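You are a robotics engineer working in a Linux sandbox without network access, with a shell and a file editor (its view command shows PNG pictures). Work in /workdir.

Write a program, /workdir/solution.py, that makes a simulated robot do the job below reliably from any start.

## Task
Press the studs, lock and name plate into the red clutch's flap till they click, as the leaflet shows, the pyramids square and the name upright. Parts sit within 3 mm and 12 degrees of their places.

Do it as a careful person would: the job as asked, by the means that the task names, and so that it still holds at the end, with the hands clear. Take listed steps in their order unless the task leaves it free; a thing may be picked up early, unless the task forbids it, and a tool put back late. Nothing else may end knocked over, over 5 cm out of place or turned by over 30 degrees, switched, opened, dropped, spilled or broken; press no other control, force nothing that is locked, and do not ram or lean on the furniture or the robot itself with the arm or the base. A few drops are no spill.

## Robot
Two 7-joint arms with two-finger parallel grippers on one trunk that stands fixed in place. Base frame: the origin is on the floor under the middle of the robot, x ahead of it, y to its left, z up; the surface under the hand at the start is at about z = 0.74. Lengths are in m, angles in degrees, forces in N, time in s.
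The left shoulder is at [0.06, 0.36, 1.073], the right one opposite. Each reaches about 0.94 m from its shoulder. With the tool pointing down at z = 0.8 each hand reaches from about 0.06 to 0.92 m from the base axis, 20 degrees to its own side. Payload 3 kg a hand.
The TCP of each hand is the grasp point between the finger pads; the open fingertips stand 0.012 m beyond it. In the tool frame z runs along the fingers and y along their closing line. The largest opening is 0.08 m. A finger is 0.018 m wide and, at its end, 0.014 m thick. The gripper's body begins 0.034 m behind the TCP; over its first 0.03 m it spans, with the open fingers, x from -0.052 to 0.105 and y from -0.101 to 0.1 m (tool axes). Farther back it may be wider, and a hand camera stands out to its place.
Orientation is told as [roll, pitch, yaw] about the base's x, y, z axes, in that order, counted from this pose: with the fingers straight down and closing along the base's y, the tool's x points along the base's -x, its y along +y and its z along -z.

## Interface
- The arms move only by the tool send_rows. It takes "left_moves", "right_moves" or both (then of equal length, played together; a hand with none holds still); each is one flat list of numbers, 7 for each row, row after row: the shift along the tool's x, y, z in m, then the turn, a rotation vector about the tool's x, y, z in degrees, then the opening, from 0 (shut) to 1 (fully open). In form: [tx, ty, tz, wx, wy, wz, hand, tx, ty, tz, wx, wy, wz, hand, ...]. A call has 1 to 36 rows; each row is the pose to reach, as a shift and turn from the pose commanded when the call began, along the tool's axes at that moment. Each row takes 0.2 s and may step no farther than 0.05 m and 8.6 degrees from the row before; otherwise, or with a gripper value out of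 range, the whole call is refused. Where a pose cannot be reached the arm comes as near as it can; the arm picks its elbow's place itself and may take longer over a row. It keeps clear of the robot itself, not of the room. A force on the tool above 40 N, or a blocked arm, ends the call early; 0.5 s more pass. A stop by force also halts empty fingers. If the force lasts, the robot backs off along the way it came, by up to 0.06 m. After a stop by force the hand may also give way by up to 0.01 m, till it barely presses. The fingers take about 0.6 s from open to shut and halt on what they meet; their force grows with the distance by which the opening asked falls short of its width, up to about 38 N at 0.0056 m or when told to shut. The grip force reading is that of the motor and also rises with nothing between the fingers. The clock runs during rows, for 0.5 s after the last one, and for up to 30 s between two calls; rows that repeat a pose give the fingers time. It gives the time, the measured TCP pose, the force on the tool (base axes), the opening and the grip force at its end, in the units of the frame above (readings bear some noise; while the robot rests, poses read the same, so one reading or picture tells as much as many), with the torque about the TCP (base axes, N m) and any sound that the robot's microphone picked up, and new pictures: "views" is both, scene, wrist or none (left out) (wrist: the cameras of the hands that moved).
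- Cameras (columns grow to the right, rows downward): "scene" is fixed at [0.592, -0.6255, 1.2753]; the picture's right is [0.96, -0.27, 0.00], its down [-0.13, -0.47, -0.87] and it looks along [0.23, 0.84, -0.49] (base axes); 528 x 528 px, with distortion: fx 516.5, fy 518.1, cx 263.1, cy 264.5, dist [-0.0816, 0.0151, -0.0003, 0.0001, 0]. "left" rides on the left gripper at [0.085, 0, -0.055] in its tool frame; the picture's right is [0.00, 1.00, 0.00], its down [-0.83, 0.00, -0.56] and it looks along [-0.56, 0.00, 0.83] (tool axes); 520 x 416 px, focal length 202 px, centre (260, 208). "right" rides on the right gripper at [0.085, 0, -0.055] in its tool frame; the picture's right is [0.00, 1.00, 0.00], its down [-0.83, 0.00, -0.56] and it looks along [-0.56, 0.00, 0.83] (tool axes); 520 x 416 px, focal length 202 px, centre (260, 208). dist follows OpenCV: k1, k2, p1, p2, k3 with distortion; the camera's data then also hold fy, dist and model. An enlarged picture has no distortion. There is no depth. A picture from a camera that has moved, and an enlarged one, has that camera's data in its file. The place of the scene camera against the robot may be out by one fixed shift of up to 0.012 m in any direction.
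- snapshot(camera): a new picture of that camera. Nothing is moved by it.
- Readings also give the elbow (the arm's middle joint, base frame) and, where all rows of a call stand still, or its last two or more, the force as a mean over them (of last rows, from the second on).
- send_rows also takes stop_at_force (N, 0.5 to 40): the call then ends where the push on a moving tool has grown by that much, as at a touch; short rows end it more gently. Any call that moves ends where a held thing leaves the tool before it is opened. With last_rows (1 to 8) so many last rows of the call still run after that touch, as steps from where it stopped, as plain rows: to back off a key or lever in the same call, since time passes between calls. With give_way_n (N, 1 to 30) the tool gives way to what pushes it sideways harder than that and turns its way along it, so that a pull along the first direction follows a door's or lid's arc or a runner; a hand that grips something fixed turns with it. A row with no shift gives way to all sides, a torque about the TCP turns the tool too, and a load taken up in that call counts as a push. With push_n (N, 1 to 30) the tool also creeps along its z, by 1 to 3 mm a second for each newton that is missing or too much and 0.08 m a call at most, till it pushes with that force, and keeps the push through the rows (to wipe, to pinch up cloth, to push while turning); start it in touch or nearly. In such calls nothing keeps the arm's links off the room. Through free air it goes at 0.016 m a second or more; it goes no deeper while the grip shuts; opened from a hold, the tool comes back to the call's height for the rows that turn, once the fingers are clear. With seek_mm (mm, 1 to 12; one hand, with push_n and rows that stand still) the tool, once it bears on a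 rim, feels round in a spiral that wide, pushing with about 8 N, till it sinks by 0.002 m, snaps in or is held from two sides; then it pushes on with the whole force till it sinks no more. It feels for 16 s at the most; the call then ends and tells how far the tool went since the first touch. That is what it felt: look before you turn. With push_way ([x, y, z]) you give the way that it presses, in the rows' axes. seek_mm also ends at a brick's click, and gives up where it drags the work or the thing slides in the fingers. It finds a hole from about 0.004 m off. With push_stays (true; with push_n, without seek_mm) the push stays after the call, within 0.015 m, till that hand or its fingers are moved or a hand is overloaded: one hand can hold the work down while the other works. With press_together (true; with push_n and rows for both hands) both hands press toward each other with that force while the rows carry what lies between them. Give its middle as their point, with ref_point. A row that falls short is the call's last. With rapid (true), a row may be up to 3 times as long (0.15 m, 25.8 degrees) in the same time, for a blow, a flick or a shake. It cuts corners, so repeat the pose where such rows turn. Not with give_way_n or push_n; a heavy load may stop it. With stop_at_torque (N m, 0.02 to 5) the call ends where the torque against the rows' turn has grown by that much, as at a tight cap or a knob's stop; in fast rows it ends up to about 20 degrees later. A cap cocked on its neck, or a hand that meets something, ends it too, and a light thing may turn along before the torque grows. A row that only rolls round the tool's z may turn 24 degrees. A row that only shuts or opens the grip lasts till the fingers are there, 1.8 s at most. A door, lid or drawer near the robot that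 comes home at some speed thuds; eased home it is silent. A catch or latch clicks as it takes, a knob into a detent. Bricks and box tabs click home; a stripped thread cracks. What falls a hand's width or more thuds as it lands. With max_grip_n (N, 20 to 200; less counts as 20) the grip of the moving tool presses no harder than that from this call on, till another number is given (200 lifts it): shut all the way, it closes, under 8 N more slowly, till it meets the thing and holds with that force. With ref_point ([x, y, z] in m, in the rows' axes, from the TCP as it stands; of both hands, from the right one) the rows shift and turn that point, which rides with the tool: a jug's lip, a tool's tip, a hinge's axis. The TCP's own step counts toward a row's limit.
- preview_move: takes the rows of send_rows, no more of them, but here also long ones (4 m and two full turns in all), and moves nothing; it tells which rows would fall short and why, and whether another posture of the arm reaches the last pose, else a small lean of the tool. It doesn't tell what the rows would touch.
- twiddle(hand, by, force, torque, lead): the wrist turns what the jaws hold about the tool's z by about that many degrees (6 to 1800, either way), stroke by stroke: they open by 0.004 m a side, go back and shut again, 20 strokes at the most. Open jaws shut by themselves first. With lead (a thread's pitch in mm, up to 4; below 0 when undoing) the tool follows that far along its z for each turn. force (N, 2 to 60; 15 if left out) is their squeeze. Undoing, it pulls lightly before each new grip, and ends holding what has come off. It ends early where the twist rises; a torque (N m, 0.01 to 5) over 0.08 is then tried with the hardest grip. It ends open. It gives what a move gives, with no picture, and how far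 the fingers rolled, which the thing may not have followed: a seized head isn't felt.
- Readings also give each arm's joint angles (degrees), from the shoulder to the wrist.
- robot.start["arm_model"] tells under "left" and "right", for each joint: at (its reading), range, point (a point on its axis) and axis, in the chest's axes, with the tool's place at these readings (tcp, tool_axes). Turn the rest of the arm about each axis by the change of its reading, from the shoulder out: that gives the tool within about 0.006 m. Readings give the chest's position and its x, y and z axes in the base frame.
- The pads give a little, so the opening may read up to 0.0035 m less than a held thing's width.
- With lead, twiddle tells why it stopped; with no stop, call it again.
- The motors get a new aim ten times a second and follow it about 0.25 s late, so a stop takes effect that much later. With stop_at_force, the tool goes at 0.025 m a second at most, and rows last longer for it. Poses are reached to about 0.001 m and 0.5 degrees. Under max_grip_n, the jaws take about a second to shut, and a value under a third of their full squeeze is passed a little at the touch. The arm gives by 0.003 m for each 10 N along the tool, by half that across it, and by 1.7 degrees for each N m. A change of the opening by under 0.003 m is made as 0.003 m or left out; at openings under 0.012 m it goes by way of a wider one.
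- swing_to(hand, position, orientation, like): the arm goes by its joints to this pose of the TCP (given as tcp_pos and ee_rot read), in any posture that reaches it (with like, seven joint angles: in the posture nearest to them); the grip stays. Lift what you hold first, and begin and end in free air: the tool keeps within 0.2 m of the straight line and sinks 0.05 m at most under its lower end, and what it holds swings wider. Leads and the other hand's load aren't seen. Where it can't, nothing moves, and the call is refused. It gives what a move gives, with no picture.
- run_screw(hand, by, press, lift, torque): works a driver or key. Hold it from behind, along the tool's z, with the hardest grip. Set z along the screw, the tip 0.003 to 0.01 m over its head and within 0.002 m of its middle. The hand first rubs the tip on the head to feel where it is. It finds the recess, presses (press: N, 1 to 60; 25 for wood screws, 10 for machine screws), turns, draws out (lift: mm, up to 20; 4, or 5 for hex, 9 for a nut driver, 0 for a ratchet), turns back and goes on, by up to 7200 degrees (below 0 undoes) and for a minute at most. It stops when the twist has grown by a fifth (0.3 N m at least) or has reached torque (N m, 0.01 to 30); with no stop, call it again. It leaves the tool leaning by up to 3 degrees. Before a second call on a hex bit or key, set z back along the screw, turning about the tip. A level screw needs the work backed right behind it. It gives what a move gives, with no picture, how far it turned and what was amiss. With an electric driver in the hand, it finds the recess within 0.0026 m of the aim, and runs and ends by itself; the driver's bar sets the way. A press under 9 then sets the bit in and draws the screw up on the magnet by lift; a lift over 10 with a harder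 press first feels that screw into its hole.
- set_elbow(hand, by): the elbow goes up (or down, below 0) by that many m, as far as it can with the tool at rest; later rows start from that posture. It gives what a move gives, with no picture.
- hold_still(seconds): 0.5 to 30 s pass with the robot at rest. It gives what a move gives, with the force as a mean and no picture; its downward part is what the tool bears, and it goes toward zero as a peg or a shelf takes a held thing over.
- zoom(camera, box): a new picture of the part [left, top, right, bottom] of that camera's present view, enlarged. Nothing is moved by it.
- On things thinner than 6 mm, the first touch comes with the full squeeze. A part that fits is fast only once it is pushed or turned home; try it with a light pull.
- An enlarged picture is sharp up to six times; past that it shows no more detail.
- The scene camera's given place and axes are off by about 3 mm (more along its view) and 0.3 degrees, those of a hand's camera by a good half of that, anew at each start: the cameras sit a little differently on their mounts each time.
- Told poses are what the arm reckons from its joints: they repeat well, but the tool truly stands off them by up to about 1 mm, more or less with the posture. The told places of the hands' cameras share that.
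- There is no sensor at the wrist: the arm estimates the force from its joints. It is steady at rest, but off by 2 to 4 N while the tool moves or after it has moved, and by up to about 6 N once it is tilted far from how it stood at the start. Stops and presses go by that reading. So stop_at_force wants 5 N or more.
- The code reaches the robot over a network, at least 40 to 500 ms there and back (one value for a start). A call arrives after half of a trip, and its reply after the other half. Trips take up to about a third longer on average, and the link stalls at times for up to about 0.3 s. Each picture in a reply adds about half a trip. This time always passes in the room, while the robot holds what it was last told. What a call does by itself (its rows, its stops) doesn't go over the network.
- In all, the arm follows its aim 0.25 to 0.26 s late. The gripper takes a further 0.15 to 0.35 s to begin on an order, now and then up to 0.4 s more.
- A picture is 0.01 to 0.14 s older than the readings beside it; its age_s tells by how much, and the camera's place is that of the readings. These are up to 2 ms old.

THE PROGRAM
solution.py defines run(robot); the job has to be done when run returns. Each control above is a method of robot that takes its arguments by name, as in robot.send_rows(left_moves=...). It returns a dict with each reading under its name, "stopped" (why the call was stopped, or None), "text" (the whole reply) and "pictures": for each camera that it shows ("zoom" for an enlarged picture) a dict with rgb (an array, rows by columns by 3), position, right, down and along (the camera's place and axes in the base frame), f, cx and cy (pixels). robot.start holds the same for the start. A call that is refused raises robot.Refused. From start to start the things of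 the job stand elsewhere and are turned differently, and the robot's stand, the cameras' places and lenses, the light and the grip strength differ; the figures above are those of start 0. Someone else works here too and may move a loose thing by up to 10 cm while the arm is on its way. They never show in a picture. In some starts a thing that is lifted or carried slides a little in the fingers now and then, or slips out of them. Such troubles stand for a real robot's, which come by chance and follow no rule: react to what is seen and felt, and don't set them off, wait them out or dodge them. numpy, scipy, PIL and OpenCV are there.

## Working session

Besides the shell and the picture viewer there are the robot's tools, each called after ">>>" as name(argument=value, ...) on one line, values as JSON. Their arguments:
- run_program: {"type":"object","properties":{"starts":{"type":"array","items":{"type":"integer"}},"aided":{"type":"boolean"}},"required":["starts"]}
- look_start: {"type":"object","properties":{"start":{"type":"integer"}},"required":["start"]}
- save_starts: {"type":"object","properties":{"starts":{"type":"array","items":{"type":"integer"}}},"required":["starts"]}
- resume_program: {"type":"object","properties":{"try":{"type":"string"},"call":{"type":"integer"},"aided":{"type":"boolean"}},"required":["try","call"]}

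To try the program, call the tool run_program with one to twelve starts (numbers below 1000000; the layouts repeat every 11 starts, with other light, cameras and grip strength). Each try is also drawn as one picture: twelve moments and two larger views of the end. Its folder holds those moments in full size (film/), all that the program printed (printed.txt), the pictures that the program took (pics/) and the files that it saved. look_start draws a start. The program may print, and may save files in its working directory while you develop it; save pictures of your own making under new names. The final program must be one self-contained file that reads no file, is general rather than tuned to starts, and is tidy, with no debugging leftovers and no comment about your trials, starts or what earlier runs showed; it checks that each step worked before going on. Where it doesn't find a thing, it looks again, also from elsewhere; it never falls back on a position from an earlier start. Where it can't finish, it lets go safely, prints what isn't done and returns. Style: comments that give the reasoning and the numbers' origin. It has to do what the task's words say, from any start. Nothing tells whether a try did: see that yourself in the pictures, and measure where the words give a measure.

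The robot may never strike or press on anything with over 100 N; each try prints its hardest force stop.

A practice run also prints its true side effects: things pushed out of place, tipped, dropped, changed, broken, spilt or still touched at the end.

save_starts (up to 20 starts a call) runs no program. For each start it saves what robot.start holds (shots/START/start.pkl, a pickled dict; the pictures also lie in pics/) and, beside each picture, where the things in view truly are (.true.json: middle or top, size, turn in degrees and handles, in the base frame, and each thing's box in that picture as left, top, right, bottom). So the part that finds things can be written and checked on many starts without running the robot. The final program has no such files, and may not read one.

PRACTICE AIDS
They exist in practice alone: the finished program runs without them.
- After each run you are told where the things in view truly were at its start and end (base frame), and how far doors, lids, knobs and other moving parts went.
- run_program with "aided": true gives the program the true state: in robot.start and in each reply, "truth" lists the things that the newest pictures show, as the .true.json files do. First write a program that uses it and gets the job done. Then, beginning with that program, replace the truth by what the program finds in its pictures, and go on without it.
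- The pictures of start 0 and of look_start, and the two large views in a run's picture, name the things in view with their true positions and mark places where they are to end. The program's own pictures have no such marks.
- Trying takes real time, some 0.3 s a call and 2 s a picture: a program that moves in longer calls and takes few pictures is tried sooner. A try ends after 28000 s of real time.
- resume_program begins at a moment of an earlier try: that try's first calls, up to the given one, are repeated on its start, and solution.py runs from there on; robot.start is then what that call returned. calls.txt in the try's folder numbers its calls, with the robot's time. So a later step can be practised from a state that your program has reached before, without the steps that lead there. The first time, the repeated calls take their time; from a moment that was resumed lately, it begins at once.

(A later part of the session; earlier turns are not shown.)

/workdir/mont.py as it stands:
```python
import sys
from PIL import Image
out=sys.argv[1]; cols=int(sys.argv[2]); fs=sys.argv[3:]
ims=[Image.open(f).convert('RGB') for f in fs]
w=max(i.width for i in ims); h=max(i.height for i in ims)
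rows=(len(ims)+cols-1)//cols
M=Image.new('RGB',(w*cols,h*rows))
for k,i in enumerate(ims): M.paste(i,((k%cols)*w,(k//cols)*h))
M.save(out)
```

```bash
cd /workdir; cat > base.py <<'EOF'
import numpy as np, cv2, pickle
from scipy.spatial.transform import Rotation as Rot
R0 = np.diag([-1.0, 1.0, -1.0]); UP=np.array([0,0,1.0])
def rot_of(rpy): return Rot.from_euler('xyz', rpy, degrees=True).as_matrix() @ R0
def rpy_of(R): return Rot.from_matrix(R @ R0).as_euler('xyz', degrees=True)
def lean(heading, tilt):
    h, t = np.radians([heading, tilt])
    f = np.array([np.cos(h), np.sin(h), 0]); up = np.array([0, 0, 1.0])
    z = f*np.sin(t) - up*np.cos(t); x = f*np.cos(t) + up*np.sin(t)
    return np.column_stack([x, np.cross(z, x), z])
class Arm:
    def __init__(s, w, name):
        s.w, s.name, s.open = w, name, 1.0
        s.cp, s.cR = s.p, s.R
    @property
    def p(s): return np.array(s.w.last[s.name+'_tcp_pos'])
    @property
    def R(s): return rot_of(s.w.last[s.name+'_ee_rot'])
    @property
    def force(s): return np.array(s.w.last[s.name+'_contact_force'])
    def send(s, rows, **kw):
        r = s.w.note(s.w.robot.send_rows(**{s.name+'_moves': [float(v) for r in rows for v in r]}, **kw))
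        l = np.array(rows[-1], float)
        s.cp, s.cR = s.cp + s.cR@l[:3], s.cR@Rot.from_rotvec(l[3:6], degrees=True).as_matrix()
        if r['stopped'] or 'push_n' in kw: s.cp = s.p
        return r
    def go(s, p=None, R=None, opening=None, step=0.03, hold=0, **kw):
        p0, Ra = s.cp, s.cR
        p = p0 if p is None else np.array(p, float); R = Ra if R is None else R
        if opening is not None: s.open = opening/0.08
        d = Ra.T @ (p-p0); w = Rot.from_matrix(Ra.T @ R).as_rotvec(degrees=True)
        n = int(max(1, np.ceil(np.linalg.norm(d)/step), np.ceil(np.linalg.norm(w)/8.0)))
        rows = [[*(d*k/n), *(w*k/n), s.open] for k in range(1, n+1)]
        rows += [rows[-1]]*hold
        return s.send(rows, **kw)
    def flip(s):
        sg = 1 if s.name == 'left' else -1
        return s.send([[0,0,0,0,0,sg*22.5*k,s.open] for k in range(1,9)])
    def brief(a,t=''):
        w=a.w; extra=[l for l in w.reply['text'].split('\n') if not l.startswith(('left_','right_','time','chest','left joints','right joints'))]
        print(t, w.last['time'], np.round(a.p*1000,1), 'err',np.round((a.p-a.cp)*1000,1), w.last[a.name+'_ee_rot'], 'F',a.force, 'open',w.last[a.name+'_opening'], w.last[a.name+'_grasp_force'], w.reply['stopped'], extra)
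class World:
    def __init__(s, robot):
        s.robot = robot; s.last = dict(robot.start); s.left = Arm(s,'left'); s.right = Arm(s,'right'); s.pics=[]
    def note(s, r):
        s.last.update(r); s.reply = r; return r
    def zoom(s, cam, box):
        s.z = s.robot.zoom(camera=cam, box=[float(b) for b in box]); return s.z['pictures']['zoom']
    def snap(s, cam): return s.robot.snapshot(camera=cam)['pictures'][cam]
    def truth(s,name,near):
        T=[t for t in s.z.get('truth',[]) if t['name'].startswith(name)]
        if T:
            t=min(T,key=lambda t:np.linalg.norm(np.array(t['centre'])-near)); print('   truth',t['centre'],t['yaw'],t['tilt'],t['foot_top_z'])
def project(c, P):
    d = np.asarray(P, float) - c['position']
    z = d @ c['along']
    return np.stack([c['cx'] + c['f']*(d @ c['right'])/z, c['cy'] + c['f']*(d @ c['down'])/z], -1)
def tcp_for(seat, R, ahead=0.002, clear=0.001):
    f = R[:,0]*[1,1,0]; f/=np.linalg.norm(f)
    return np.array(seat) + UP*clear - f*ahead - R@[-0.009,0,0.012]
EOF
cat > exp3.py <<'EOF'
def run(robot):
    w = World(robot); L, Rt = w.left, w.right
    L.flip(); Rt.flip()
    Rt.go([0.70,-0.12,0.83], lean(20,30))
    for tilt in (0,20,30):
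        R=lean(0,tilt)
        L.go(tcp_for([0.778,0.15,0.82],R,0,0),R,opening=0); 
        L.go(tcp_for([0.778,0.15,0.795],R,0,0)); L.brief('above')
        L.go(tcp_for([0.778,0.15,0.783],R,0,0),step=0.001,stop_at_force=5); L.brief('touch')
        print('   corner', L.p+L.R@[-0.009,0,0.012])
        L.go(L.p+[0,0,0.02]); L.brief('up')
    R=lean(0,20); seat=np.array([0.851,0.347,0.764]); hole=np.array([0.795,0.122,0.790])
    L.go(tcp_for(seat+[0,0,0.045],R),R,opening=0.024)
    L.go(tcp_for(seat+[0,0,0.015],R)); L.brief('hover')
    L.go(tcp_for(seat,R),step=0.005); L.brief('down')
    box=[205,235,315,323]
    w.zoom('left',box)
    L.go(opening=0.0); L.brief('grip')
    w.zoom('left',box); w.truth('cone',seat)
    L.go(tcp_for(seat+[0,0,0.015],R),step=0.005); L.brief('lift')
    L.go(tcp_for(seat+[0,0,0.045],R))
    L.go(tcp_for(hole+[0,0,0.02],R)); L.brief('over')
    w.zoom('left',box); w.truth('cone',hole)
    s = robot.start['pictures']['scene']; u,v = project(s, hole+[0,0,0.015]); sb=[u-44,v-44,u+44,v+44]
    Rt.go([0.62,-0.3,0.95])
    w.zoom('scene',sb)
    L.go(tcp_for(hole+[0,0,0.009],R),step=0.005); L.brief('over')
    for k in range(10):
        L.go(L.cp-[0,0,0.001],hold=1); L.brief('step')
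    w.zoom('left',box); w.truth('cone',hole)
    w.zoom('scene',sb)
    for k in range(5):
        L.go(L.cp-[0,0,0.001],hold=1); L.brief('step')
    w.zoom('left',box); w.truth('cone',hole)
    w.zoom('scene',sb)
EOF
cat base.py exp3.py > solution.py
```

```text
(no output)
```

>>> run_program(starts=[0], aided=true)

```text
start 0: the program ran to its end; ended at 75 s after 47 calls; force stops 0; side effects: clutch cone1 is still touched; picture: runs/006_start0/film.png
truly, at the start (base frame, m): pyramid stud middle [0.771, 0.426, 0.767], turned -90.0 degrees; pyramid stud middle [0.771, 0.38, 0.767], turned -90.0 degrees; pyramid stud middle [0.771, 0.334, 0.767], turned -90.0 degrees; pyramid stud middle [0.771, 0.288, 0.767], turned -90.0 degrees; dome stud middle [0.771, -0.044, 0.767], turned -90.0 degrees; dome stud middle [0.771, -0.09, 0.767], turned -90.0 degrees; dome stud middle [0.771, -0.136, 0.767], turned -90.0 degrees; dome stud middle [0.771, -0.182, 0.767], turned -90.0 degrees; cone stud middle [0.851, 0.393, 0.768], turned -90.0 degrees; cone stud middle [0.851, 0.347, 0.768], turned -90.0 degrees; cone stud middle [0.851, 0.301, 0.768], turned -90.0 degrees; turn lock middle [0.851, -0.067, 0.77], turned -90.0 degrees; name plate middle [0.851, -0.153, 0.764], turned -90.0 degrees; box clutch middle [0.786, 0.122, 0.771], turned -90.0 degrees; clutch board middle [0.826, 0.122, 0.752], turned -90.0 degrees
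truly, at the end (base frame, m): pyramid stud middle [0.771, 0.426, 0.767], turned -90.0 degrees; pyramid stud middle [0.771, 0.38, 0.767], turned -90.0 degrees; pyramid stud middle [0.771, 0.334, 0.767], turned -90.0 degrees; pyramid stud middle [0.771, 0.288, 0.767], turned -90.0 degrees; dome stud middle [0.771, -0.044, 0.767], turned -90.0 degrees; dome stud middle [0.771, -0.09, 0.767], turned -90.0 degrees; dome stud middle [0.771, -0.136, 0.767], turned -90.0 degrees; dome stud middle [0.771, -0.182, 0.767], turned -90.0 degrees; cone stud middle [0.851, 0.393, 0.768], turned -90.0 degrees; cone stud middle [0.796, 0.122, 0.795], turned -90.0 degrees; cone stud middle [0.851, 0.301, 0.768], turned -90.0 degrees; turn lock middle [0.851, -0.067, 0.77], turned -90.0 degrees; name plate middle [0.851, -0.153, 0.764], turned -90.0 degrees; box clutch middle [0.787, 0.123, 0.771], turned -90.0 degrees; clutch board middle [0.826, 0.122, 0.752], turned -90.0 degrees; studded clutch leaflet middle [1.098, 0.022, 0.873], turned -92.0 degrees
F [-0.6 -0.9  0.7] open 0.024 0.0 None []
down 36.2 [853.7 347.4 779.2] err [ 0.3  0.4 -0.2] [0.0, 20.1, 179.8] F [-0.8 -0.8  0.7] open 0.024 0.0 None []
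grip 38.6 [853.6 346.9 779.9] err [ 0.2 -0.1  0.5] [0.0, 20.1, 179.8] F [-0.2 -1.2  1.5] open 0.0124 37.6 None []
   truth [0.851, 0.348, 0.768] -90.0 2 [0.758, 0.778]
lift 41.2 [854.2 346.9 794.7] err [ 0.8 -0.1  0.3] [0.0, 20.1, 179.8] F [-0.9 -0.5 -2.1] open 0.0124 37.7 None []
over 45.4 [798.2 122.1 825.3] err [ 0.8  0.1 -0.1] [0.1, 20.1, 179.8] F [-0.9 -0.1  0.2] open 0.0124 37.8 None []
   truth [0.795, 0.123, 0.814] -90.0 2 [0.804, 0.824]
over 51.1 [797.6 122.3 813.7] err [ 0.2  0.3 -0.7] [0.0, 20.1, 179.8] F [0.1 1.1 0.8] open 0.0124 38.2 None []
step 52.5 [797.6 122.3 813. ] err [ 0.2  0.3 -0.4] [0.0, 20.1, 179.8] F [0.2 0.6 0.3] open 0.0124 37.4 None []
step 53.9 [797.6 122.3 813.1] err [0.2 0.3 0.7] [0.0, 20.1, 179.8] F [0.2 0.7 0.4] open 0.0124 38.3 None []
step 55.3 [797.5 122.  811.5] err [0.1 0.  0.1] [0.0, 20.1, 179.8] F [0.2 1.4 0.9] open 0.0124 37.6 None []
step 56.7 [797.4 122.1 810.6] err [0.  0.1 0.2] [0.0, 20.1, 179.8] F [-0.1  0.7  0.9] open 0.0124 38.1 None []
step 58.1 [797.4 122.2 809.5] err [0.  0.2 0.1] [0.0, 20.1, 179.8] F [-0.3  0.5  1. ] open 0.0124 38.0 None []
step 59.5 [797.1 122.2 808.4] err [-0.3  0.2  0. ] [0.0, 20.1, 179.8] F [0.4 0.2 1.2] open 0.0124 38.1 None []
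step 61.0 [797.8 121.9 807.4] err [ 0.4 -0.1  0. ] [0.0, 20.1, 179.8] F [-1.9  1.1  1. ] open 0.0124 38.3 None []
step 62.3 [797.7 121.9 807.3] err [ 0.3 -0.1  0.9] [0.0, 20.1, 179.8] F [-0.6  1.1  2.6] open 0.0124 37.7 None []
step 63.7 [797.7 122.  807.2] err [0.3 0.  1.8] [0.1, 20.2, 179.8] F [-0.7  0.   4.7] open 0.0124 37.6 None []
step 65.1 [797.7 122.1 807.2] err [0.3 0.1 2.8] [0.0, 20.2, 179.8] F [-0.6  0.1  4.8] open 0.0124 37.9 None []
   truth [0.795, 0.123, 0.796] -90.0 2 [0.786, 0.805]
step 68.0 [797.8 122.  807.1] err [0.4 0.  3.7] [0.0, 20.2, 179.8] F [-1.   1.3  6.3] open 0.0124 37.4 None []
step 69.4 [797.9 121.9 807.1] err [ 0.5 -0.1  4.7] [0.0, 20.2, 179.8] F [-1.6  1.6  7.8] open 0.0124 37.8 None []
step 70.9 [798.  121.9 807. ] err [ 0.6 -0.1  5.6] [0.1, 20.2, 179.8] F [-2.8  0.8  9.3] open 0.0124 38.6 None []
step 72.3 [798.1 121.8 807. ] err [ 0.7 -0.2  6.6] [0.0, 20.3, 179.8] F [-3.3  2.3 11. ] open 0.0124 37.8 None []
step 73.7 [798.2 121.8 806.9] err [ 0.8 -0.2  7.5] [0.1, 20.3, 179.8] F [-4.4  1.4 12.4] open 0.0124 38.2 None []
   truth [0.796, 0.122, 0.795] -90.0 2 [0.785, 0.805]
```

```bash
cd /workdir; R=$(ls -d runs/* | tail -1); cat $R/printed.txt; python3 mont.py v/a.png 4 $(ls $R/pics/*.png | grep -v 000_)
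```

```text
above 13.2 [786.7 150.  806.7] err [-0.3  0.  -0.3] [-0.1, 0.2, -179.9] F [-0.1 -0.8 -0.8] open 0.0 29.4 None []
touch 15.7 [786.5 149.8 803. ] err [0. 0. 0.] [0.0, 0.1, -179.9] F [ 0.2 -0.5  0.9] open 0.0 28.6 stopped in row 8 (left hand): the force on the tool changed by as much as was asked; the commanded pose now lies on the row's line, as far along as the tool got ["stopped in row 8 (left hand): the force on the tool changed by as much as was asked; the commanded pose now lies on the row's line, as far along as the tool got"]
   corner [0.77752097 0.14978433 0.79098431]
up 16.9 [786.1 150.  823. ] err [-0.4  0.2 -0. ] [-0.1, 0.2, -179.9] F [ 0.4 -0.2 -1.2] open 0.0 29.2 None []
above 19.9 [782.7 150.1 809.3] err [ 0.3  0.1 -0.1] [0.0, 19.9, -179.9] F [ 0.1 -0.5 -0.4] open 0.0 28.1 None []
touch 22.5 [782.6 150.  805.7] err [0. 0. 0.] [0.0, 19.9, -179.9] F [-0.7  0.1  1.2] open 0.0 29.2 stopped in row 8 (left hand): the force on the tool changed by as much as was asked; the commanded pose now lies on the row's line, as far along as the tool got ["stopped in row 8 (left hand): the force on the tool changed by as much as was asked; the commanded pose now lies on the row's line, as far along as the tool got"]
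   corner [0.77822197 0.14999236 0.79135313]
up 23.6 [782.3 150.2 824.3] err [-0.3  0.2 -1.4] [0.0, 19.9, -179.9] F [ 0.6 -0.5  0.4] open 0.0 29.1 None []
above 26.3 [779.9 149.9 809.6] err [ 0.1 -0.1 -0.3] [0.2, 30.1, -179.9] F [-1.6 -0.4  0.6] open 0.0 28.9 None []
touch 29.1 [779.6 150.  805.9] err [0. 0. 0.] [0.2, 30.0, -179.9] F [-1.5 -0.2  1.2] open 0.0 28.4 stopped in row 9 (left hand): the force on the tool changed by as much as was asked; the commanded pose now lies on the row's line, as far along as the tool got ["stopped in row 9 (left hand): the force on the tool changed by as much as was asked; the commanded pose now lies on the row's line, as far along as the tool got"]
   corner [0.77780581 0.14995498 0.79100776]
up 30.4 [780.  150.1 825.5] err [ 0.4  0.1 -0.4] [0.2, 30.0, -180.0] F [-0.5  0.1 -0.4] open 0.0 28.8 None []
hover 34.4 [854.1 347.1 794.8] err [0.7 0.1 0.4] [0.0, 20.2, 179.8] F [-0.6 -0.9  0.7] open 0.024 0.0 None []
down 36.2 [853.7 347.4 779.2] err [ 0.3  0.4 -0.2] [0.0, 20.1, 179.8] F [-0.8 -0.8  0.7] open 0.024 0.0 None []
grip 38.6 [853.6 346.9 779.9] err [ 0.2 -0.1  0.5] [0.0, 20.1, 179.8] F [-0.2 -1.2  1.5] open 0.0124 37.6 None []
   truth [0.851, 0.348, 0.768] -90.0 2 [0.758, 0.778]
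lift 41.2 [854.2 346.9 794.7] err [ 0.8 -0.1  0.3] [0.0, 20.1, 179.8] F [-0.9 -0.5 -2.1] open 0.0124 37.7 None []
over 45.4 [798.2 122.1 825.3] err [ 0.8  0.1 -0.1] [0.1, 20.1, 179.8] F [-0.9 -0.1  0.2] open 0.0124 37.8 None []
   truth [0.795, 0.123, 0.814] -90.0 2 [0.804, 0.824]
over 51.1 [797.6 122.3 813.7] err [ 0.2  0.3 -0.7] [0.0, 20.1, 179.8] F [0.1 1.1 0.8] open 0.0124 38.2 None []
step 52.5 [797.6 122.3 813. ] err [ 0.2  0.3 -0.4] [0.0, 20.1, 179.8] F [0.2 0.6 0.3] open 0.0124 37.4 None []
step 53.9 [797.6 122.3 813.1] err [0.2 0.3 0.7] [0.0, 20.1, 179.8] F [0.2 0.7 0.4] open 0.0124 38.3 None []
step 55.3 [797.5 122.  811.5] err [0.1 0.  0.1] [0.0, 20.1, 179.8] F [0.2 1.4 0.9] open 0.0124 37.6 None []
step 56.7 [797.4 122.1 810.6] err [0.  0.1 0.2] [0.0, 20.1, 179.8] F [-0.1  0.7  0.9] open 0.0124 38.1 None []
step 58.1 [797.4 122.2 809.5] err [0.  0.2 0.1] [0.0, 20.1, 179.8] F [-0.3  0.5  1. ] open 0.0124 38.0 None []
step 59.5 [797.1 122.2 808.4] err [-0.3  0.2  0. ] [0.0, 20.1, 179.8] F [0.4 0.2 1.2] open 0.0124 38.1 None []
step 61.0 [797.8 121.9 807.4] err [ 0.4 -0.1  0. ] [0.0, 20.1, 179.8] F [-1.9  1.1  1. ] open 0.0124 38.3 None []
step 62.3 [797.7 121.9 807.3] err [ 0.3 -0.1  0.9] [0.0, 20.1, 179.8] F [-0.6  1.1  2.6] open 0.0124 37.7 None []
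step 63.7 [797.7 122.  807.2] err [0.3 0.  1.8] [0.1, 20.2, 179.8] F [-0.7  0.   4.7] open 0.0124 37.6 None []
step 65.1 [797.7 122.1 807.2] err [0.3 0.1 2.8] [0.0, 20.2, 179.8] F [-0.6  0.1  4.8] open 0.0124 37.9 None []
   truth [0.795, 0.123, 0.796] -90.0 2 [0.786, 0.805]
step 68.0 [797.8 122.  807.1] err [0.4 0.  3.7] [0.0, 20.2, 179.8] F [-1.   1.3  6.3] open 0.0124 37.4 None []
step 69.4 [797.9 121.9 807.1] err [ 0.5 -0.1  4.7] [0.0, 20.2, 179.8] F [-1.6  1.6  7.8] open 0.0124 37.8 None []
step 70.9 [798.  121.9 807. ] err [ 0.6 -0.1  5.6] [0.1, 20.2, 179.8] F [-2.8  0.8  9.3] open 0.0124 38.6 None []
step 72.3 [798.1 121.8 807. ] err [ 0.7 -0.2  6.6] [0.0, 20.3, 179.8] F [-3.3  2.3 11. ] open 0.0124 37.8 None []
step 73.7 [798.2 121.8 806.9] err [ 0.8 -0.2  7.5] [0.1, 20.3, 179.8] F [-4.4  1.4 12.4] open 0.0124 38.2 None []
   truth [0.796, 0.122, 0.795] -90.0 2 [0.785, 0.805]
```

View /workdir/v/a.png

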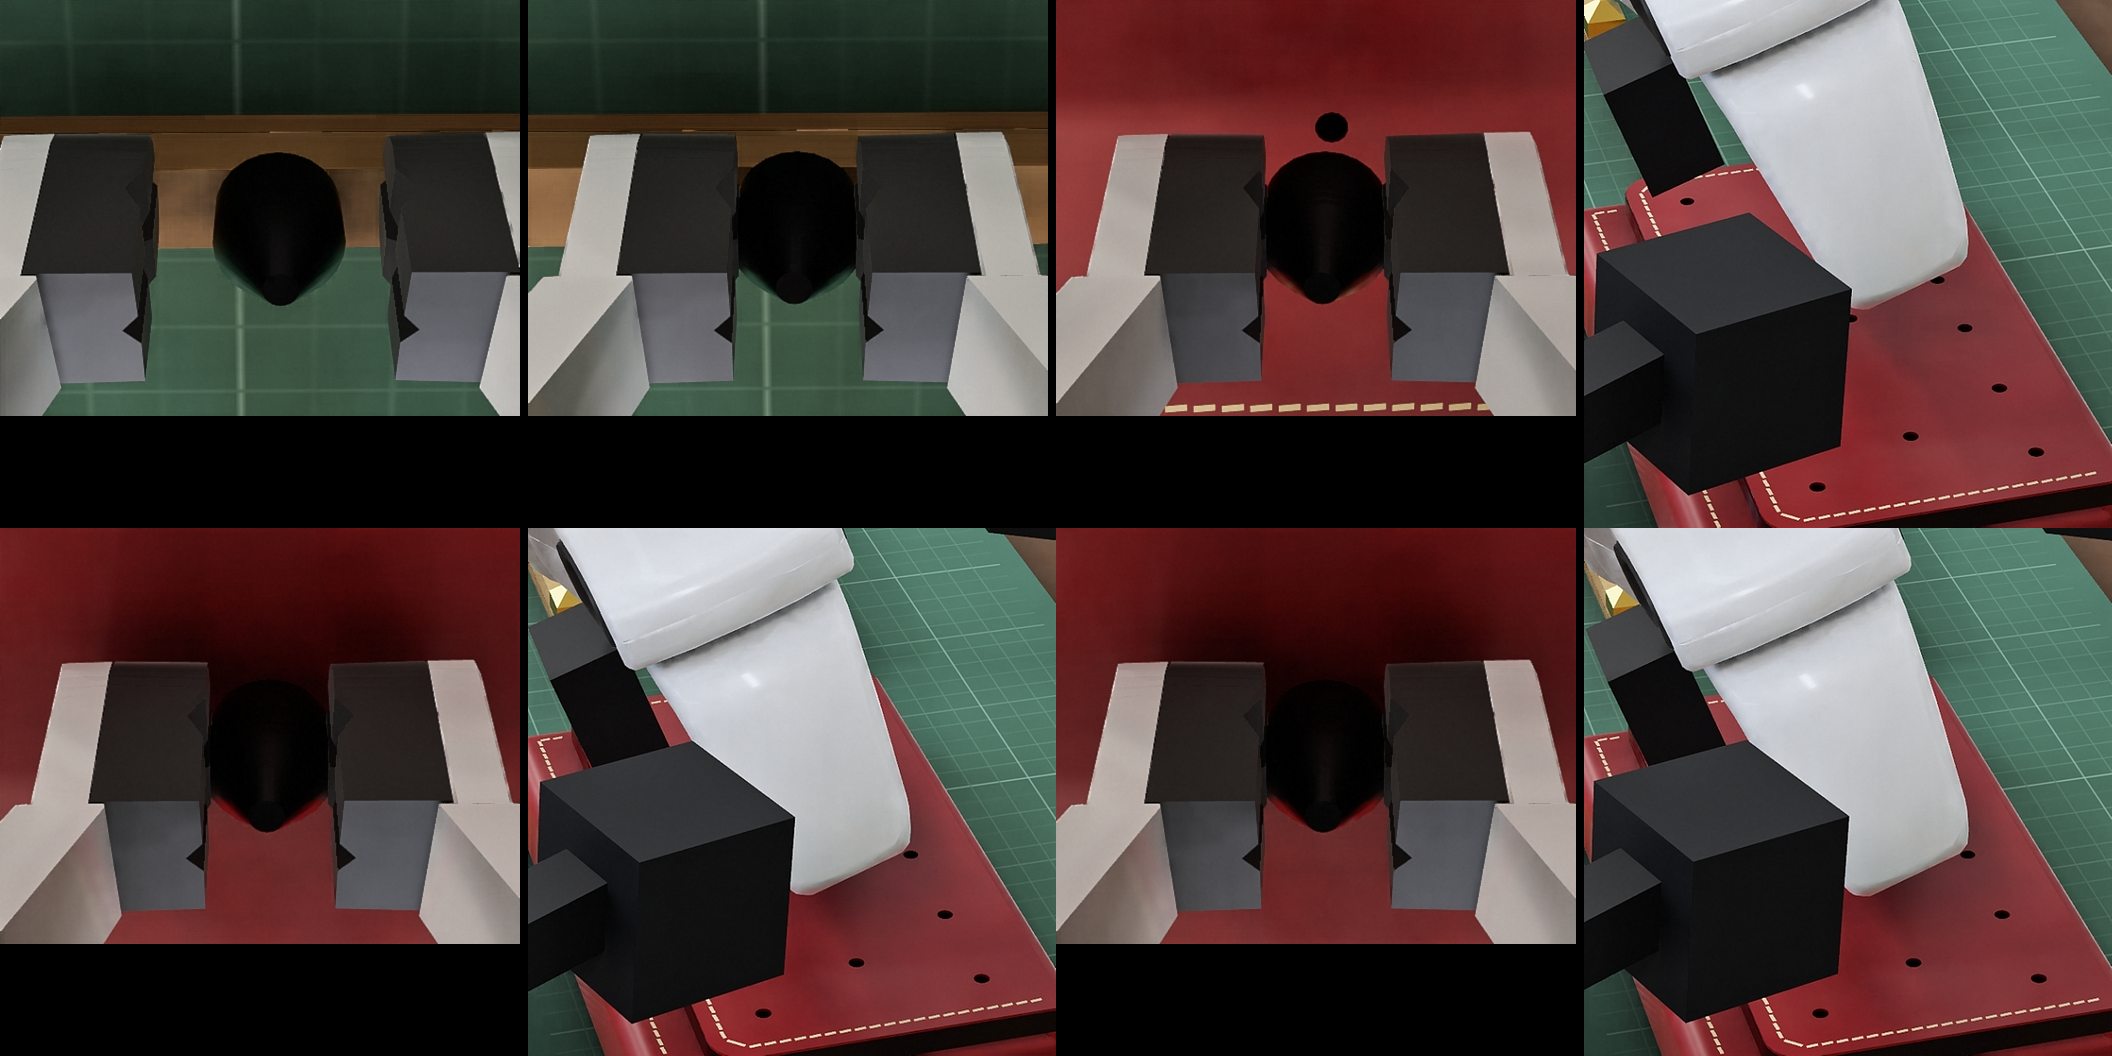

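```bash
cd /workdir; tail -3 runs/006_start0/calls.txt | cut -c1-200; cat > exp4.py <<'EOF'
def run(robot):
    w = World(robot); L, Rt = w.left, w.right
    L.open=0; L.cp=L.cp-np.array([0.8,-0.2,7.5])*1e-3
    box=[205,235,315,323]; hole=np.array([0.795,0.122,0.790])
    for k in range(10):
        L.go(L.cp-[0,0,0.0015],hold=1); L.brief('step')
        if 'click' in w.reply['text']: break
    w.zoom('left',box); w.truth('cone',hole)
    p=L.p
    L.go(p); L.brief('relax')
    for k in range(4):
        L.go(L.cp+[0,0,0.001],hold=1); L.brief('pull')
    L.go(p)
    L.go(opening=0.022); L.brief('open')
    L.go(p+[0,0,0.03])
    w.zoom('left',[205,180,315,268]); w.truth('cone',hole)
EOF
cat base.py exp4.py > solution.py
```

```text
45 73.7 s send_rows
46 74.2 s zoom
47 74.8 s zoom
```

>>> resume_program(try="runs/006_start0", call=45, aided=true)

```text
start 0: the program ran to its end; ended at 101 s after 20 calls; force stops 0; side effects: none; picture: runs/007_start0/film.png
truly, at the start (base frame, m): pyramid stud middle [0.771, 0.426, 0.767], turned -90.0 degrees; pyramid stud middle [0.771, 0.38, 0.767], turned -90.0 degrees; pyramid stud middle [0.771, 0.334, 0.767], turned -90.0 degrees; pyramid stud middle [0.771, 0.288, 0.767], turned -90.0 degrees; dome stud middle [0.771, -0.044, 0.767], turned -90.0 degrees; dome stud middle [0.771, -0.09, 0.767], turned -90.0 degrees; dome stud middle [0.771, -0.136, 0.767], turned -90.0 degrees; dome stud middle [0.771, -0.182, 0.767], turned -90.0 degrees; cone stud middle [0.851, 0.393, 0.768], turned -90.0 degrees; cone stud middle [0.851, 0.347, 0.768], turned -90.0 degrees; cone stud middle [0.851, 0.301, 0.768], turned -90.0 degrees; turn lock middle [0.851, -0.067, 0.77], turned -90.0 degrees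; name plate middle [0.851, -0.153, 0.764], turned -90.0 degrees; box clutch middle [0.786, 0.122, 0.771], turned -90.0 degrees; clutch board middle [0.826, 0.122, 0.752], turned -90.0 degrees
truly, at the end (base frame, m): pyramid stud middle [0.771, 0.426, 0.767], turned -90.0 degrees; pyramid stud middle [0.771, 0.38, 0.767], turned -90.0 degrees; pyramid stud middle [0.771, 0.334, 0.767], turned -90.0 degrees; pyramid stud middle [0.771, 0.288, 0.767], turned -90.0 degrees; dome stud middle [0.771, -0.044, 0.767], turned -90.0 degrees; dome stud middle [0.771, -0.09, 0.767], turned -90.0 degrees; dome stud middle [0.771, -0.136, 0.767], turned -90.0 degrees; dome stud middle [0.771, -0.182, 0.767], turned -90.0 degrees; cone stud middle [0.851, 0.393, 0.768], turned -90.0 degrees; cone stud middle [0.797, 0.123, 0.794], turned -90.0 degrees; cone stud middle [0.851, 0.301, 0.768], turned -90.0 degrees; turn lock middle [0.851, -0.067, 0.77], turned -90.0 degrees; name plate middle [0.851, -0.153, 0.764], turned -90.0 degrees; box clutch middle [0.789, 0.123, 0.771], turned -90.0 degrees; clutch board middle [0.826, 0.122, 0.752], turned -90.0 degrees; studded clutch leaflet middle [1.098, 0.022, 0.873], turned -92.0 degrees
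step 75.1 [798.1 121.6 806.8] err [ 0.9 -0.2  8.9] [0.1, 20.3, 179.8] F [-5.1  1.6 13.8] open 0.0124 38.0 None []
step 76.4 [797.9 121.6 805.9] err [ 0.7 -0.2  9.5] [0.1, 20.3, 179.7] F [-6.5  1.3 14.4] open 0.0124 37.8 None ['heard: snap']
step 77.8 [798.  121.5 805.9] err [ 0.8 -0.3 11. ] [0.1, 20.3, 179.7] F [-7.   1.6 16.2] open 0.0124 37.7 None []
step 79.2 [798.1 121.5 805.9] err [ 0.9 -0.3 12.5] [0.2, 20.4, 179.8] F [-8.5  2.3 19.2] open 0.0124 37.9 None []
step 80.6 [798.3 121.5 805.8] err [ 1.1 -0.3 13.9] [0.2, 20.4, 179.8] F [-9.1  2.5 20.5] open 0.0124 38.0 None []
step 82.1 [798.4 121.8 805.6] err [ 1.2  0.  15.2] [0.2, 20.6, 179.8] F [-7.3  2.1 22.8] open 0.0124 37.5 None []
step 83.5 [798.5 121.7 805.4] err [ 1.3 -0.1 16.5] [0.2, 20.7, 179.8] F [-8.6  2.8 24.5] open 0.0124 38.2 None []
step 84.9 [798.6 121.7 805.4] err [ 1.4 -0.1 18. ] [0.1, 20.7, 179.7] F [-9.3  3.  26.4] open 0.0124 37.6 None []
step 86.3 [798.6 121.7 805.3] err [ 1.4 -0.1 19.4] [0.1, 20.7, 179.7] F [-10.9   3.6  29.7] open 0.0124 37.8 None []
step 87.7 [798.6 121.7 805.3] err [ 1.4 -0.1 20.9] [0.1, 20.7, 179.7] F [-11.5   3.7  31.2] open 0.0124 38.4 None []
   truth [0.796, 0.122, 0.794] -90.0 0 [0.785, 0.804]
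relax 89.6 [798.8 121.7 805.4] err [0.2 0.  0.1] [0.0, 20.1, 179.7] F [-2.1 -1.1 -0.2] open 0.0124 37.9 None []
pull 91.0 [799.3 121.7 805.6] err [ 0.7  0.  -0.7] [0.0, 20.1, 179.7] F [-2.7 -2.2 -0.8] open 0.0124 38.1 None []
pull 92.4 [799.4 121.7 806.1] err [ 0.8  0.  -1.2] [0.1, 20.1, 179.8] F [-0.9 -1.5 -3.6] open 0.0124 37.9 None []
pull 93.8 [799.8 121.8 807.3] err [ 1.2  0.1 -1. ] [0.0, 20.1, 179.8] F [-0.7 -0.3 -4. ] open 0.0124 38.3 None []
pull 95.2 [799.8 121.8 808.2] err [ 1.2  0.1 -1.1] [0.0, 20.1, 179.8] F [-1.1 -0.2 -4. ] open 0.0124 37.8 None []
open 98.0 [799.5 121.8 805.5] err [0.9 0.1 0.2] [0.1, 20.1, 179.9] F [-0.6 -0.5  0.1] open 0.0224 0.1 None []
   truth [0.797, 0.123, 0.794] -90.0 0 [0.785, 0.804]
```

```bash
cd /workdir; python3 - <<'EOF'
from base import *
def wrist_dist(S,p,R):
    z=R[:,2]; q=p-0.207*z; v=q-S; u=v-(v@z)*z; u/=np.linalg.norm(u)
    return np.linalg.norm(q-0.088*u-S)
SH={'L':np.array([0.06,0.36,1.073]),'R':np.array([0.06,-0.36,1.073])}
def need(h,seat,radial,margin=0.008):
    S=SH[h]; az=np.degrees(np.arctan2(seat[1]-S[1],seat[0]-S[0])) if radial else 0
    for t in range(0,46):
        R=lean(az,t)
        if wrist_dist(S,tcp_for(seat,R),R)<0.719-margin: return t
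    return 99
for yc in (0.122,0.022,-0.028):
    print('yc',yc)
    def row(n,pts,rad): print('  ',n,[(need('L',p,rad),need('R',p,rad)) for p in pts])
    row('cone pick',[[0.851,yc+d,0.764] for d in (.271,.225,.179)],1); row('cone hole',[[0.795,yc+d,0.79] for d in (.0635,0,-.0635)],1)
    row('name pick,hole,lockpick,lockhole',[[0.851,yc-.275,0.764],[0.826,yc,0.79],[0.851,yc-.189,.764],[0.764,yc,.79]],0)
    row('dome pick',[[0.771,yc-d,0.764] for d in (.166,.212,.258,.304)],1); row('dome hole',[[x,yc+d,0.79] for x in (.764,.826) for d in (.047,-.047)],1)
    row('pyr pick',[[0.771,yc+d,0.764] for d in (.166,.212,.258,.304)],0); row('pyr hole',[[x,yc+d,0.79] for x in (.764,.826) for d in (.08,-.08)],0)
EOF
cat > exp5.py <<'EOF'
def run(robot):
    w = World(robot); L, Rt = w.left, w.right
    L.flip(); Rt.flip()
    box=[190,215,330,327]; wide=[150,190,370,366]
    def pick(A,seat,R,op,name,ahead=0.002,bx=box):
        seat=np.array(seat)
        A.go(tcp_for([seat[0],seat[1],0.82],R,ahead),R,opening=op)
        A.go(tcp_for(seat,R,ahead,0.0015),step=0.01); A.brief('down')
        A.go(opening=0.0); A.brief('grip')
        w.zoom(A.name,bx); w.truth(name,seat)
        A.go(tcp_for([seat[0],seat[1],0.82],R,ahead),step=0.01)
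    def over(A,hole,R,name,ahead=0.002,bx=box):
        hole=np.array(hole)
        A.go(tcp_for([hole[0],hole[1],0.82],R,ahead),R)
        w.zoom(A.name,bx); w.truth(name,hole)
        A.go(tcp_for(hole+[0,0,0.008],R,ahead,0.0015),step=0.005); A.brief('near')
    def leave(A,op,name,hole,bx=box):
        A.go(A.p); A.brief('relax'); A.go(opening=op); A.go(A.cp+[0,0,0.03],step=0.01); w.zoom(A.name,[150,130,370,306]); w.truth(name,hole); w.truth('box',hole)
    def push(A,n,rows=10,**kw):
        A.send([[0,0,0,0,0,0,A.open]]*rows,push_n=n,push_way=[float(v) for v in A.cR.T@-UP],**kw); A.brief('push')
    R=lean(0,26); h=[0.764,0.122,0.79]
    pick(Rt,[0.851,-0.153,0.764],R,0.062,'name',0.003,wide); over(Rt,h,R,'name',0.003,wide)
    Rt.go(Rt.cp-[0,0,0.012],step=0.002,stop_at_force=5); Rt.brief('set')
    leave(Rt,0.060,'name',h,wide)
    Rt.go([0.6,-0.3,0.9])
    R=lean(0,20); h2=[0.826,0.122,0.79]
    pick(L,np.array(h)+[0,0,0.001],R,0.062,'name',0.003,wide); over(L,h2,R,'name',0.003,wide)
    push(L,8); push(L,18); push(L,30); leave(L,0.060,'name',h2,wide)
    L.go([0.6,0.4,0.9])
    R=lean(0,26)
    pick(Rt,[0.851,-0.067,0.764],R,0.052,'turn',0.003,wide); over(Rt,h,R,'turn',0.003,wide)
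    push(Rt,25,seek_mm=3); leave(Rt,0.05,'turn',h,wide)
    Rt.go([0.6,-0.4,0.9])
    R=lean(-30,30); h=[0.826,0.122+0.047,0.79]
    pick(L,[0.771,-0.09,0.764],R,0.024,'dome'); over(L,np.array(h)+[0.0015,0.001,0],lean(-10,30),'dome')
    push(L,20,seek_mm=3); leave(L,0.021,'dome',h)
    R=lean(0,30); h=[0.826,0.122+0.08,0.79]
    pick(L,[0.771,0.288,0.764],R,0.024,'pyr'); over(L,np.array(h)+[-0.001,0.0015,0],R,'pyr')
    push(L,20,seek_mm=3); leave(L,0.021,'pyr',h)
EOF
cat base.py exp5.py > solution.py
```

```text
yc 0.122
   cone pick [(2, 99), (2, 99), (2, 99)]
   cone hole [(0, 99), (0, 31), (2, 17)]
   name pick,hole,lockpick,lockhole [(99, 10), (4, 99), (99, 19), (0, 24)]
   dome pick [(10, 0), (17, 0), (27, 0), (99, 0)]
   dome hole [(0, 32), (0, 11), (1, 99), (8, 32)]
   pyr pick [(0, 99), (0, 99), (0, 99), (0, 99)]
   pyr hole [(0, 99), (0, 7), (0, 99), (13, 28)]
yc 0.022
   cone pick [(3, 99), (4, 99), (6, 99)]
   cone hole [(0, 22), (6, 12), (15, 4)]
   name pick,hole,lockpick,lockhole [(99, 4), (16, 24), (99, 9), (0, 4)]
   dome pick [(30, 0), (99, 0), (99, 0), (99, 0)]
   dome hole [(0, 11), (4, 0), (9, 30), (21, 14)]
   pyr pick [(0, 99), (0, 99), (0, 99), (0, 99)]
   pyr hole [(0, 19), (10, 0), (6, 99), (32, 11)]
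yc -0.028
   cone pick [(4, 99), (7, 99), (10, 99)]
   cone hole [(4, 14), (13, 5), (24, 0)]
   name pick,hole,lockpick,lockhole [(99, 2), (25, 15), (99, 5), (5, 0)]
   dome pick [(99, 0), (99, 0), (99, 0), (99, 0)]
   dome hole [(0, 3), (11, 0), (15, 21), (32, 8)]
   pyr pick [(0, 36), (0, 99), (0, 99), (0, 99)]
   pyr hole [(0, 9), (21, 0), (12, 31), (99, 5)]
```

>>> run_program(starts=[0], aided=true)

```text
start 0: the program ran to its end; ended at 164 s after 72 calls; force stops 1, the hardest at 40 N; side effects: none; picture: runs/008_start0/film.png
truly, at the start (base frame, m): pyramid stud middle [0.771, 0.426, 0.767], turned -90.0 degrees; pyramid stud middle [0.771, 0.38, 0.767], turned -90.0 degrees; pyramid stud middle [0.771, 0.334, 0.767], turned -90.0 degrees; pyramid stud middle [0.771, 0.288, 0.767], turned -90.0 degrees; dome stud middle [0.771, -0.044, 0.767], turned -90.0 degrees; dome stud middle [0.771, -0.09, 0.767], turned -90.0 degrees; dome stud middle [0.771, -0.136, 0.767], turned -90.0 degrees; dome stud middle [0.771, -0.182, 0.767], turned -90.0 degrees; cone stud middle [0.851, 0.393, 0.768], turned -90.0 degrees; cone stud middle [0.851, 0.347, 0.768], turned -90.0 degrees; cone stud middle [0.851, 0.301, 0.768], turned -90.0 degrees; turn lock middle [0.851, -0.067, 0.77], turned -90.0 degrees; name plate middle [0.851, -0.153, 0.764], turned -90.0 degrees; box clutch middle [0.786, 0.122, 0.771], turned -90.0 degrees; clutch board middle [0.826, 0.122, 0.752], turned -90.0 degrees
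truly, at the end (base frame, m): pyramid stud middle [0.771, 0.426, 0.767], turned -90.0 degrees; pyramid stud middle [0.771, 0.38, 0.767], turned -90.0 degrees; pyramid stud middle [0.771, 0.334, 0.767], turned -90.0 degrees; pyramid stud middle [0.826, 0.2, 0.811], turned -91.0 degrees; dome stud middle [0.771, -0.044, 0.767], turned -90.0 degrees; dome stud middle [0.838, 0.172, 0.805], turned -77.0 degrees; dome stud middle [0.771, -0.136, 0.767], turned -90.0 degrees; dome stud middle [0.771, -0.182, 0.767], turned -90.0 degrees; cone stud middle [0.851, 0.393, 0.768], turned -90.0 degrees; cone stud middle [0.851, 0.347, 0.768], turned -90.0 degrees; cone stud middle [0.851, 0.301, 0.768], turned -90.0 degrees; turn lock middle [0.775, 0.127, 0.808], turned -92.0 degrees; name plate middle [0.837, 0.125, 0.802], turned -92.0 degrees; box clutch middle [0.798, 0.126, 0.783], turned -92.0 degrees; clutch board middle [0.826, 0.122, 0.752], turned -90.0 degrees; studded clutch leaflet middle [1.098, 0.022, 0.873], turned -92.0 degrees
d its limit at 40 N (the readings are from after the stop); the commanded pose is now the measured one ['stops so far: 1, the hardest at 40 N', 'stopped in row 6 (left hand): the force on the tool passed its limit at 40 N (the readings are from after the stop); the commanded pose is now the measured one']
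grip 108.7 [771.1 -89.8 780.2] err [-0.5 -1.1  1.4] [-0.3, 30.1, 150.4] F [-2.3 -3.   1.2] open 0.0135 37.8 None ['stops so far: 1, the hardest at 40 N']
   truth [0.772, -0.089, 0.767] -94.0 1 [0.758, 0.776]
   truth [0.826, 0.171, 0.824] -74.0 1 [0.815, 0.833]
near 117.3 [824.8 170.3 815.7] err [-2.5  0.3  1.3] [-0.2, 30.1, 170.3] F [-1.2 -1.   1. ] open 0.0135 37.8 None ['stops so far: 1, the hardest at 40 N']
push 121.9 [823.8 168.5 806.3] err [0. 0. 0.] [0.1, 30.9, 170.6] F [ 1.1 -0.5  0.8] open 0.0132 37.7 stopped in row 10 (left hand): it sank and bears again, or is held from two sides; the commanded pose is now the measured one ['the left tool went since the first touch: [-0.0015, -0.0017, -0.0055]', 'heard: snap', 'stops so far: 1, the hardest at 40 N', 'stopped in row 10 (left hand): it sank and bears again, or is held from two sides; the commanded pose is now the measured one']
relax 123.0 [823.8 168.5 806.3] err [0. 0. 0.] [0.1, 30.9, 170.6] F [ 0.1 -0.6  0.3] open 0.0132 38.4 None ['stops so far: 1, the hardest at 40 N']
   truth [0.832, 0.17, 0.805] -75.0 0 [0.797, 0.814]
   truth [0.792, 0.124, 0.783] -91.0 0 [0.764, 0.803]
down 131.6 [770.7 287.2 779.5] err [-0.1 -0.8 -0.9] [0.1, 30.8, -179.6] F [-1.  -0.2  1.3] open 0.0243 0.3 None ['stops so far: 1, the hardest at 40 N']
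grip 133.2 [770.7 287.1 779.5] err [-0.1 -0.9 -0.9] [0.1, 30.8, -179.7] F [-0.8  0.1  2.7] open 0.013 37.7 None ['stops so far: 1, the hardest at 40 N']
   truth [0.771, 0.288, 0.767] -90.0 0 [0.758, 0.776]
   truth [0.825, 0.204, 0.823] -90.0 0 [0.814, 0.831]
near 140.7 [826.  203.3 823.4] err [ 1.2 -0.2  9. ] [0.4, 31.4, -179.4] F [-2.4  0.9 13.9] open 0.013 38.3 None ['stops so far: 1, the hardest at 40 N']
push 157.9 [826.4 199.5 823.5] err [0. 0. 0.] [0.2, 31.3, 179.5] F [2.3 2.  7.9] open 0.013 37.7 None ['the left tool went since the first touch: [0.0003, -0.0037, 0.0001]', 'stops so far: 1, the hardest at 40 N']
relax 159.1 [825.6 199.5 823.4] err [-0.8  0.  -0.1] [0.3, 31.2, 179.5] F [1.4 1.5 6.8] open 0.013 37.8 None ['stops so far: 1, the hardest at 40 N']
   truth [0.826, 0.2, 0.811] -91.0 0 [0.802, 0.82]
   truth [0.798, 0.126, 0.783] -92.0 0 [0.764, 0.802]
```

```bash
cd /workdir; R=$(ls -d runs/* | tail -1); cut -c1-420 $R/printed.txt | sed 's/the force on the tool changed by as much.*//'; python3 mont.py v/a.png 3 $(ls $R/pics/*.png | grep -v 000_)
```

```text
down 11.3 [ 850.6 -153.   779.4] err [-0.2  0.  -0.8] [-0.3, 25.8, 179.6] F [0.1 1.8 0.1] open 0.0621 0.2 None []
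grip 13.4 [ 850.8 -153.4  779.3] err [-0.  -0.4 -0.9] [-0.2, 25.9, 179.6] F [0.1 1.4 0.5] open 0.0508 38.1 None []
   truth [0.851, -0.153, 0.764] -90.0 0 [0.758, 0.769]
   truth [0.764, 0.122, 0.82] -90.0 0 [0.814, 0.825]
near 22.1 [763.9 121.4 813.9] err [ 0.1 -0.6 -0.3] [-0.2, 25.9, -180.0] F [0.9 0.2 0.6] open 0.0508 37.7 None []
set 24.6 [763.6 121.6 806.1] err [0. 0. 0.] [-0.2, 25.9, -180.0] F [0.7 0.9 0.1] open 0.0508 37.6 stopped in row 7 (right hand): 
relax 25.8 [763.4 121.8 806.1] err [-0.2  0.2  0. ] [-0.2, 25.9, -180.0] F [0.6 1.  0.1] open 0.0508 37.8 None []
   truth [0.764, 0.122, 0.79] -90.0 0 [0.785, 0.795]
   truth [0.786, 0.122, 0.771] -90.0 0 [0.752, 0.79]
down 39.5 [766.  123.1 806.8] err [ 0.6  1.1 -0.1] [0.0, 20.1, -179.8] F [0.2 0.4 0.4] open 0.0621 0.1 None []
grip 41.7 [766.1 122.7 807. ] err [0.7 0.7 0.1] [0.0, 20.1, -179.9] F [ 0.  -0.3  0.2] open 0.0508 38.6 None []
   truth [0.764, 0.123, 0.79] -89.0 0 [0.785, 0.796]
   truth [0.825, 0.124, 0.819] -89.0 0 [0.813, 0.824]
near 48.4 [827.9 122.8 814.3] err [0.5 0.8 0.4] [0.0, 20.1, -179.9] F [-0.4 -0.3  1.2] open 0.0508 37.9 None []
push 51.4 [828.5 122.3 808.2] err [0. 0. 0.] [0.1, 20.2, -179.9] F [-2.1 -0.6  6.8] open 0.0508 38.3 None []
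push 54.4 [828.8 122.1 807.9] err [0. 0. 0.] [0.2, 20.5, -179.9] F [-5.2  0.7 17.5] open 0.0508 38.2 None []
push 57.4 [829.  122.2 805.2] err [0. 0. 0.] [0.1, 20.7, -179.8] F [-11.5   2.5  29.8] open 0.0508 38.4 None ['heard: snap']
relax 58.6 [829.  122.2 805.2] err [0. 0. 0.] [0.1, 20.7, -179.8] F [-11.4   2.4  29.6] open 0.0508 38.2 None []
   truth [0.826, 0.123, 0.79] -89.0 0 [0.785, 0.796]
   truth [0.787, 0.123, 0.771] -90.0 0 [0.752, 0.79]
down 72.5 [851.  -66.9 780.1] err [ 0.2  0.1 -0.1] [0.0, 26.1, -180.0] F [0.4 1.1 0.8] open 0.0518 0.0 None []
grip 74.7 [851.1 -67.  780.3] err [0.3 0.  0.1] [0.0, 26.1, -180.0] F [0.5 1.1 0.7] open 0.0408 37.4 None []
   truth [0.851, -0.067, 0.77] -90.0 0 [0.758, 0.781]
   truth [0.765, 0.122, 0.825] -90.0 0 [0.814, 0.836]
near 83.1 [764.6 122.2 814.5] err [0.8 0.2 0.3] [0.0, 26.1, -180.0] F [ 1.2  1.  -0.4] open 0.0408 38.4 None []
push 90.3 [763.4 121.4 806.7] err [0. 0. 0.] [-0.5, 26.2, 179.9] F [-0.8  0.7 -0.1] open 0.0408 38.0 stopped in row 10 (right hand): it sank and bears again, or is held from two sides; the commanded pose is now the measured one ['the right tool went since the first touch: [-0.0015, -0.0015, -0.0013]', 'heard: snap', 'stopped in row 10 (right hand): it sank and bears again, or is held from two sides; the commanded pos
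relax 91.6 [763.7 121.3 806.8] err [ 0.3 -0.1  0.1] [-0.6, 26.2, 179.9] F [-0.2  1.5 -1.5] open 0.0408 37.9 None []
   truth [0.764, 0.122, 0.796] -90.0 0 [0.785, 0.808]
   truth [0.787, 0.122, 0.771] -90.0 0 [0.752, 0.79]
down 107.0 [771.6 -88.7 778.8] err [0. 0. 0.] [-0.3, 30.1, 150.4] F [0.5 0.2 0.3] open 0.0238 0.1 stopped in row 6 (left hand): the force on the tool passed its limit at 40 N (the readings are from after the stop); the commanded pose is now the measured one ['stops so far: 1, the hardest at 40 N', 'stopped in row 6 (left hand): the force on the tool passed its limit at 40 N (the readings are from after the stop); the
grip 108.7 [771.1 -89.8 780.2] err [-0.5 -1.1  1.4] [-0.3, 30.1, 150.4] F [-2.3 -3.   1.2] open 0.0135 37.8 None ['stops so far: 1, the hardest at 40 N']
   truth [0.772, -0.089, 0.767] -94.0 1 [0.758, 0.776]
   truth [0.826, 0.171, 0.824] -74.0 1 [0.815, 0.833]
near 117.3 [824.8 170.3 815.7] err [-2.5  0.3  1.3] [-0.2, 30.1, 170.3] F [-1.2 -1.   1. ] open 0.0135 37.8 None ['stops so far: 1, the hardest at 40 N']
push 121.9 [823.8 168.5 806.3] err [0. 0. 0.] [0.1, 30.9, 170.6] F [ 1.1 -0.5  0.8] open 0.0132 37.7 stopped in row 10 (left hand): it sank and bears again, or is held from two sides; the commanded pose is now the measured one ['the left tool went since the first touch: [-0.0015, -0.0017, -0.0055]', 'heard: snap', 'stops so far: 1, the hardest at 40 N', 'stopped in row 10 (left hand): it sank and bears again, or is h
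relax 123.0 [823.8 168.5 806.3] err [0. 0. 0.] [0.1, 30.9, 170.6] F [ 0.1 -0.6  0.3] open 0.0132 38.4 None ['stops so far: 1, the hardest at 40 N']
   truth [0.832, 0.17, 0.805] -75.0 0 [0.797, 0.814]
   truth [0.792, 0.124, 0.783] -91.0 0 [0.764, 0.803]
down 131.6 [770.7 287.2 779.5] err [-0.1 -0.8 -0.9] [0.1, 30.8, -179.6] F [-1.  -0.2  1.3] open 0.0243 0.3 None ['stops so far: 1, the hardest at 40 N']
grip 133.2 [770.7 287.1 779.5] err [-0.1 -0.9 -0.9] [0.1, 30.8, -179.7] F [-0.8  0.1  2.7] open 0.013 37.7 None ['stops so far: 1, the hardest at 40 N']
   truth [0.771, 0.288, 0.767] -90.0 0 [0.758, 0.776]
   truth [0.825, 0.204, 0.823] -90.0 0 [0.814, 0.831]
near 140.7 [826.  203.3 823.4] err [ 1.2 -0.2  9. ] [0.4, 31.4, -179.4] F [-2.4  0.9 13.9] open 0.013 38.3 None ['stops so far: 1, the hardest at 40 N']
push 157.9 [826.4 199.5 823.5] err [0. 0. 0.] [0.2, 31.3, 179.5] F [2.3 2.  7.9] open 0.013 37.7 None ['the left tool went since the first touch: [0.0003, -0.0037, 0.0001]', 'stops so far: 1, the hardest at 40 N']
relax 159.1 [825.6 199.5 823.4] err [-0.8  0.  -0.1] [0.3, 31.2, 179.5] F [1.4 1.5 6.8] open 0.013 37.8 None ['stops so far: 1, the hardest at 40 N']
   truth [0.826, 0.2, 0.811] -91.0 0 [0.802, 0.82]
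   truth [0.798, 0.126, 0.783] -92.0 0 [0.764, 0.802]
```

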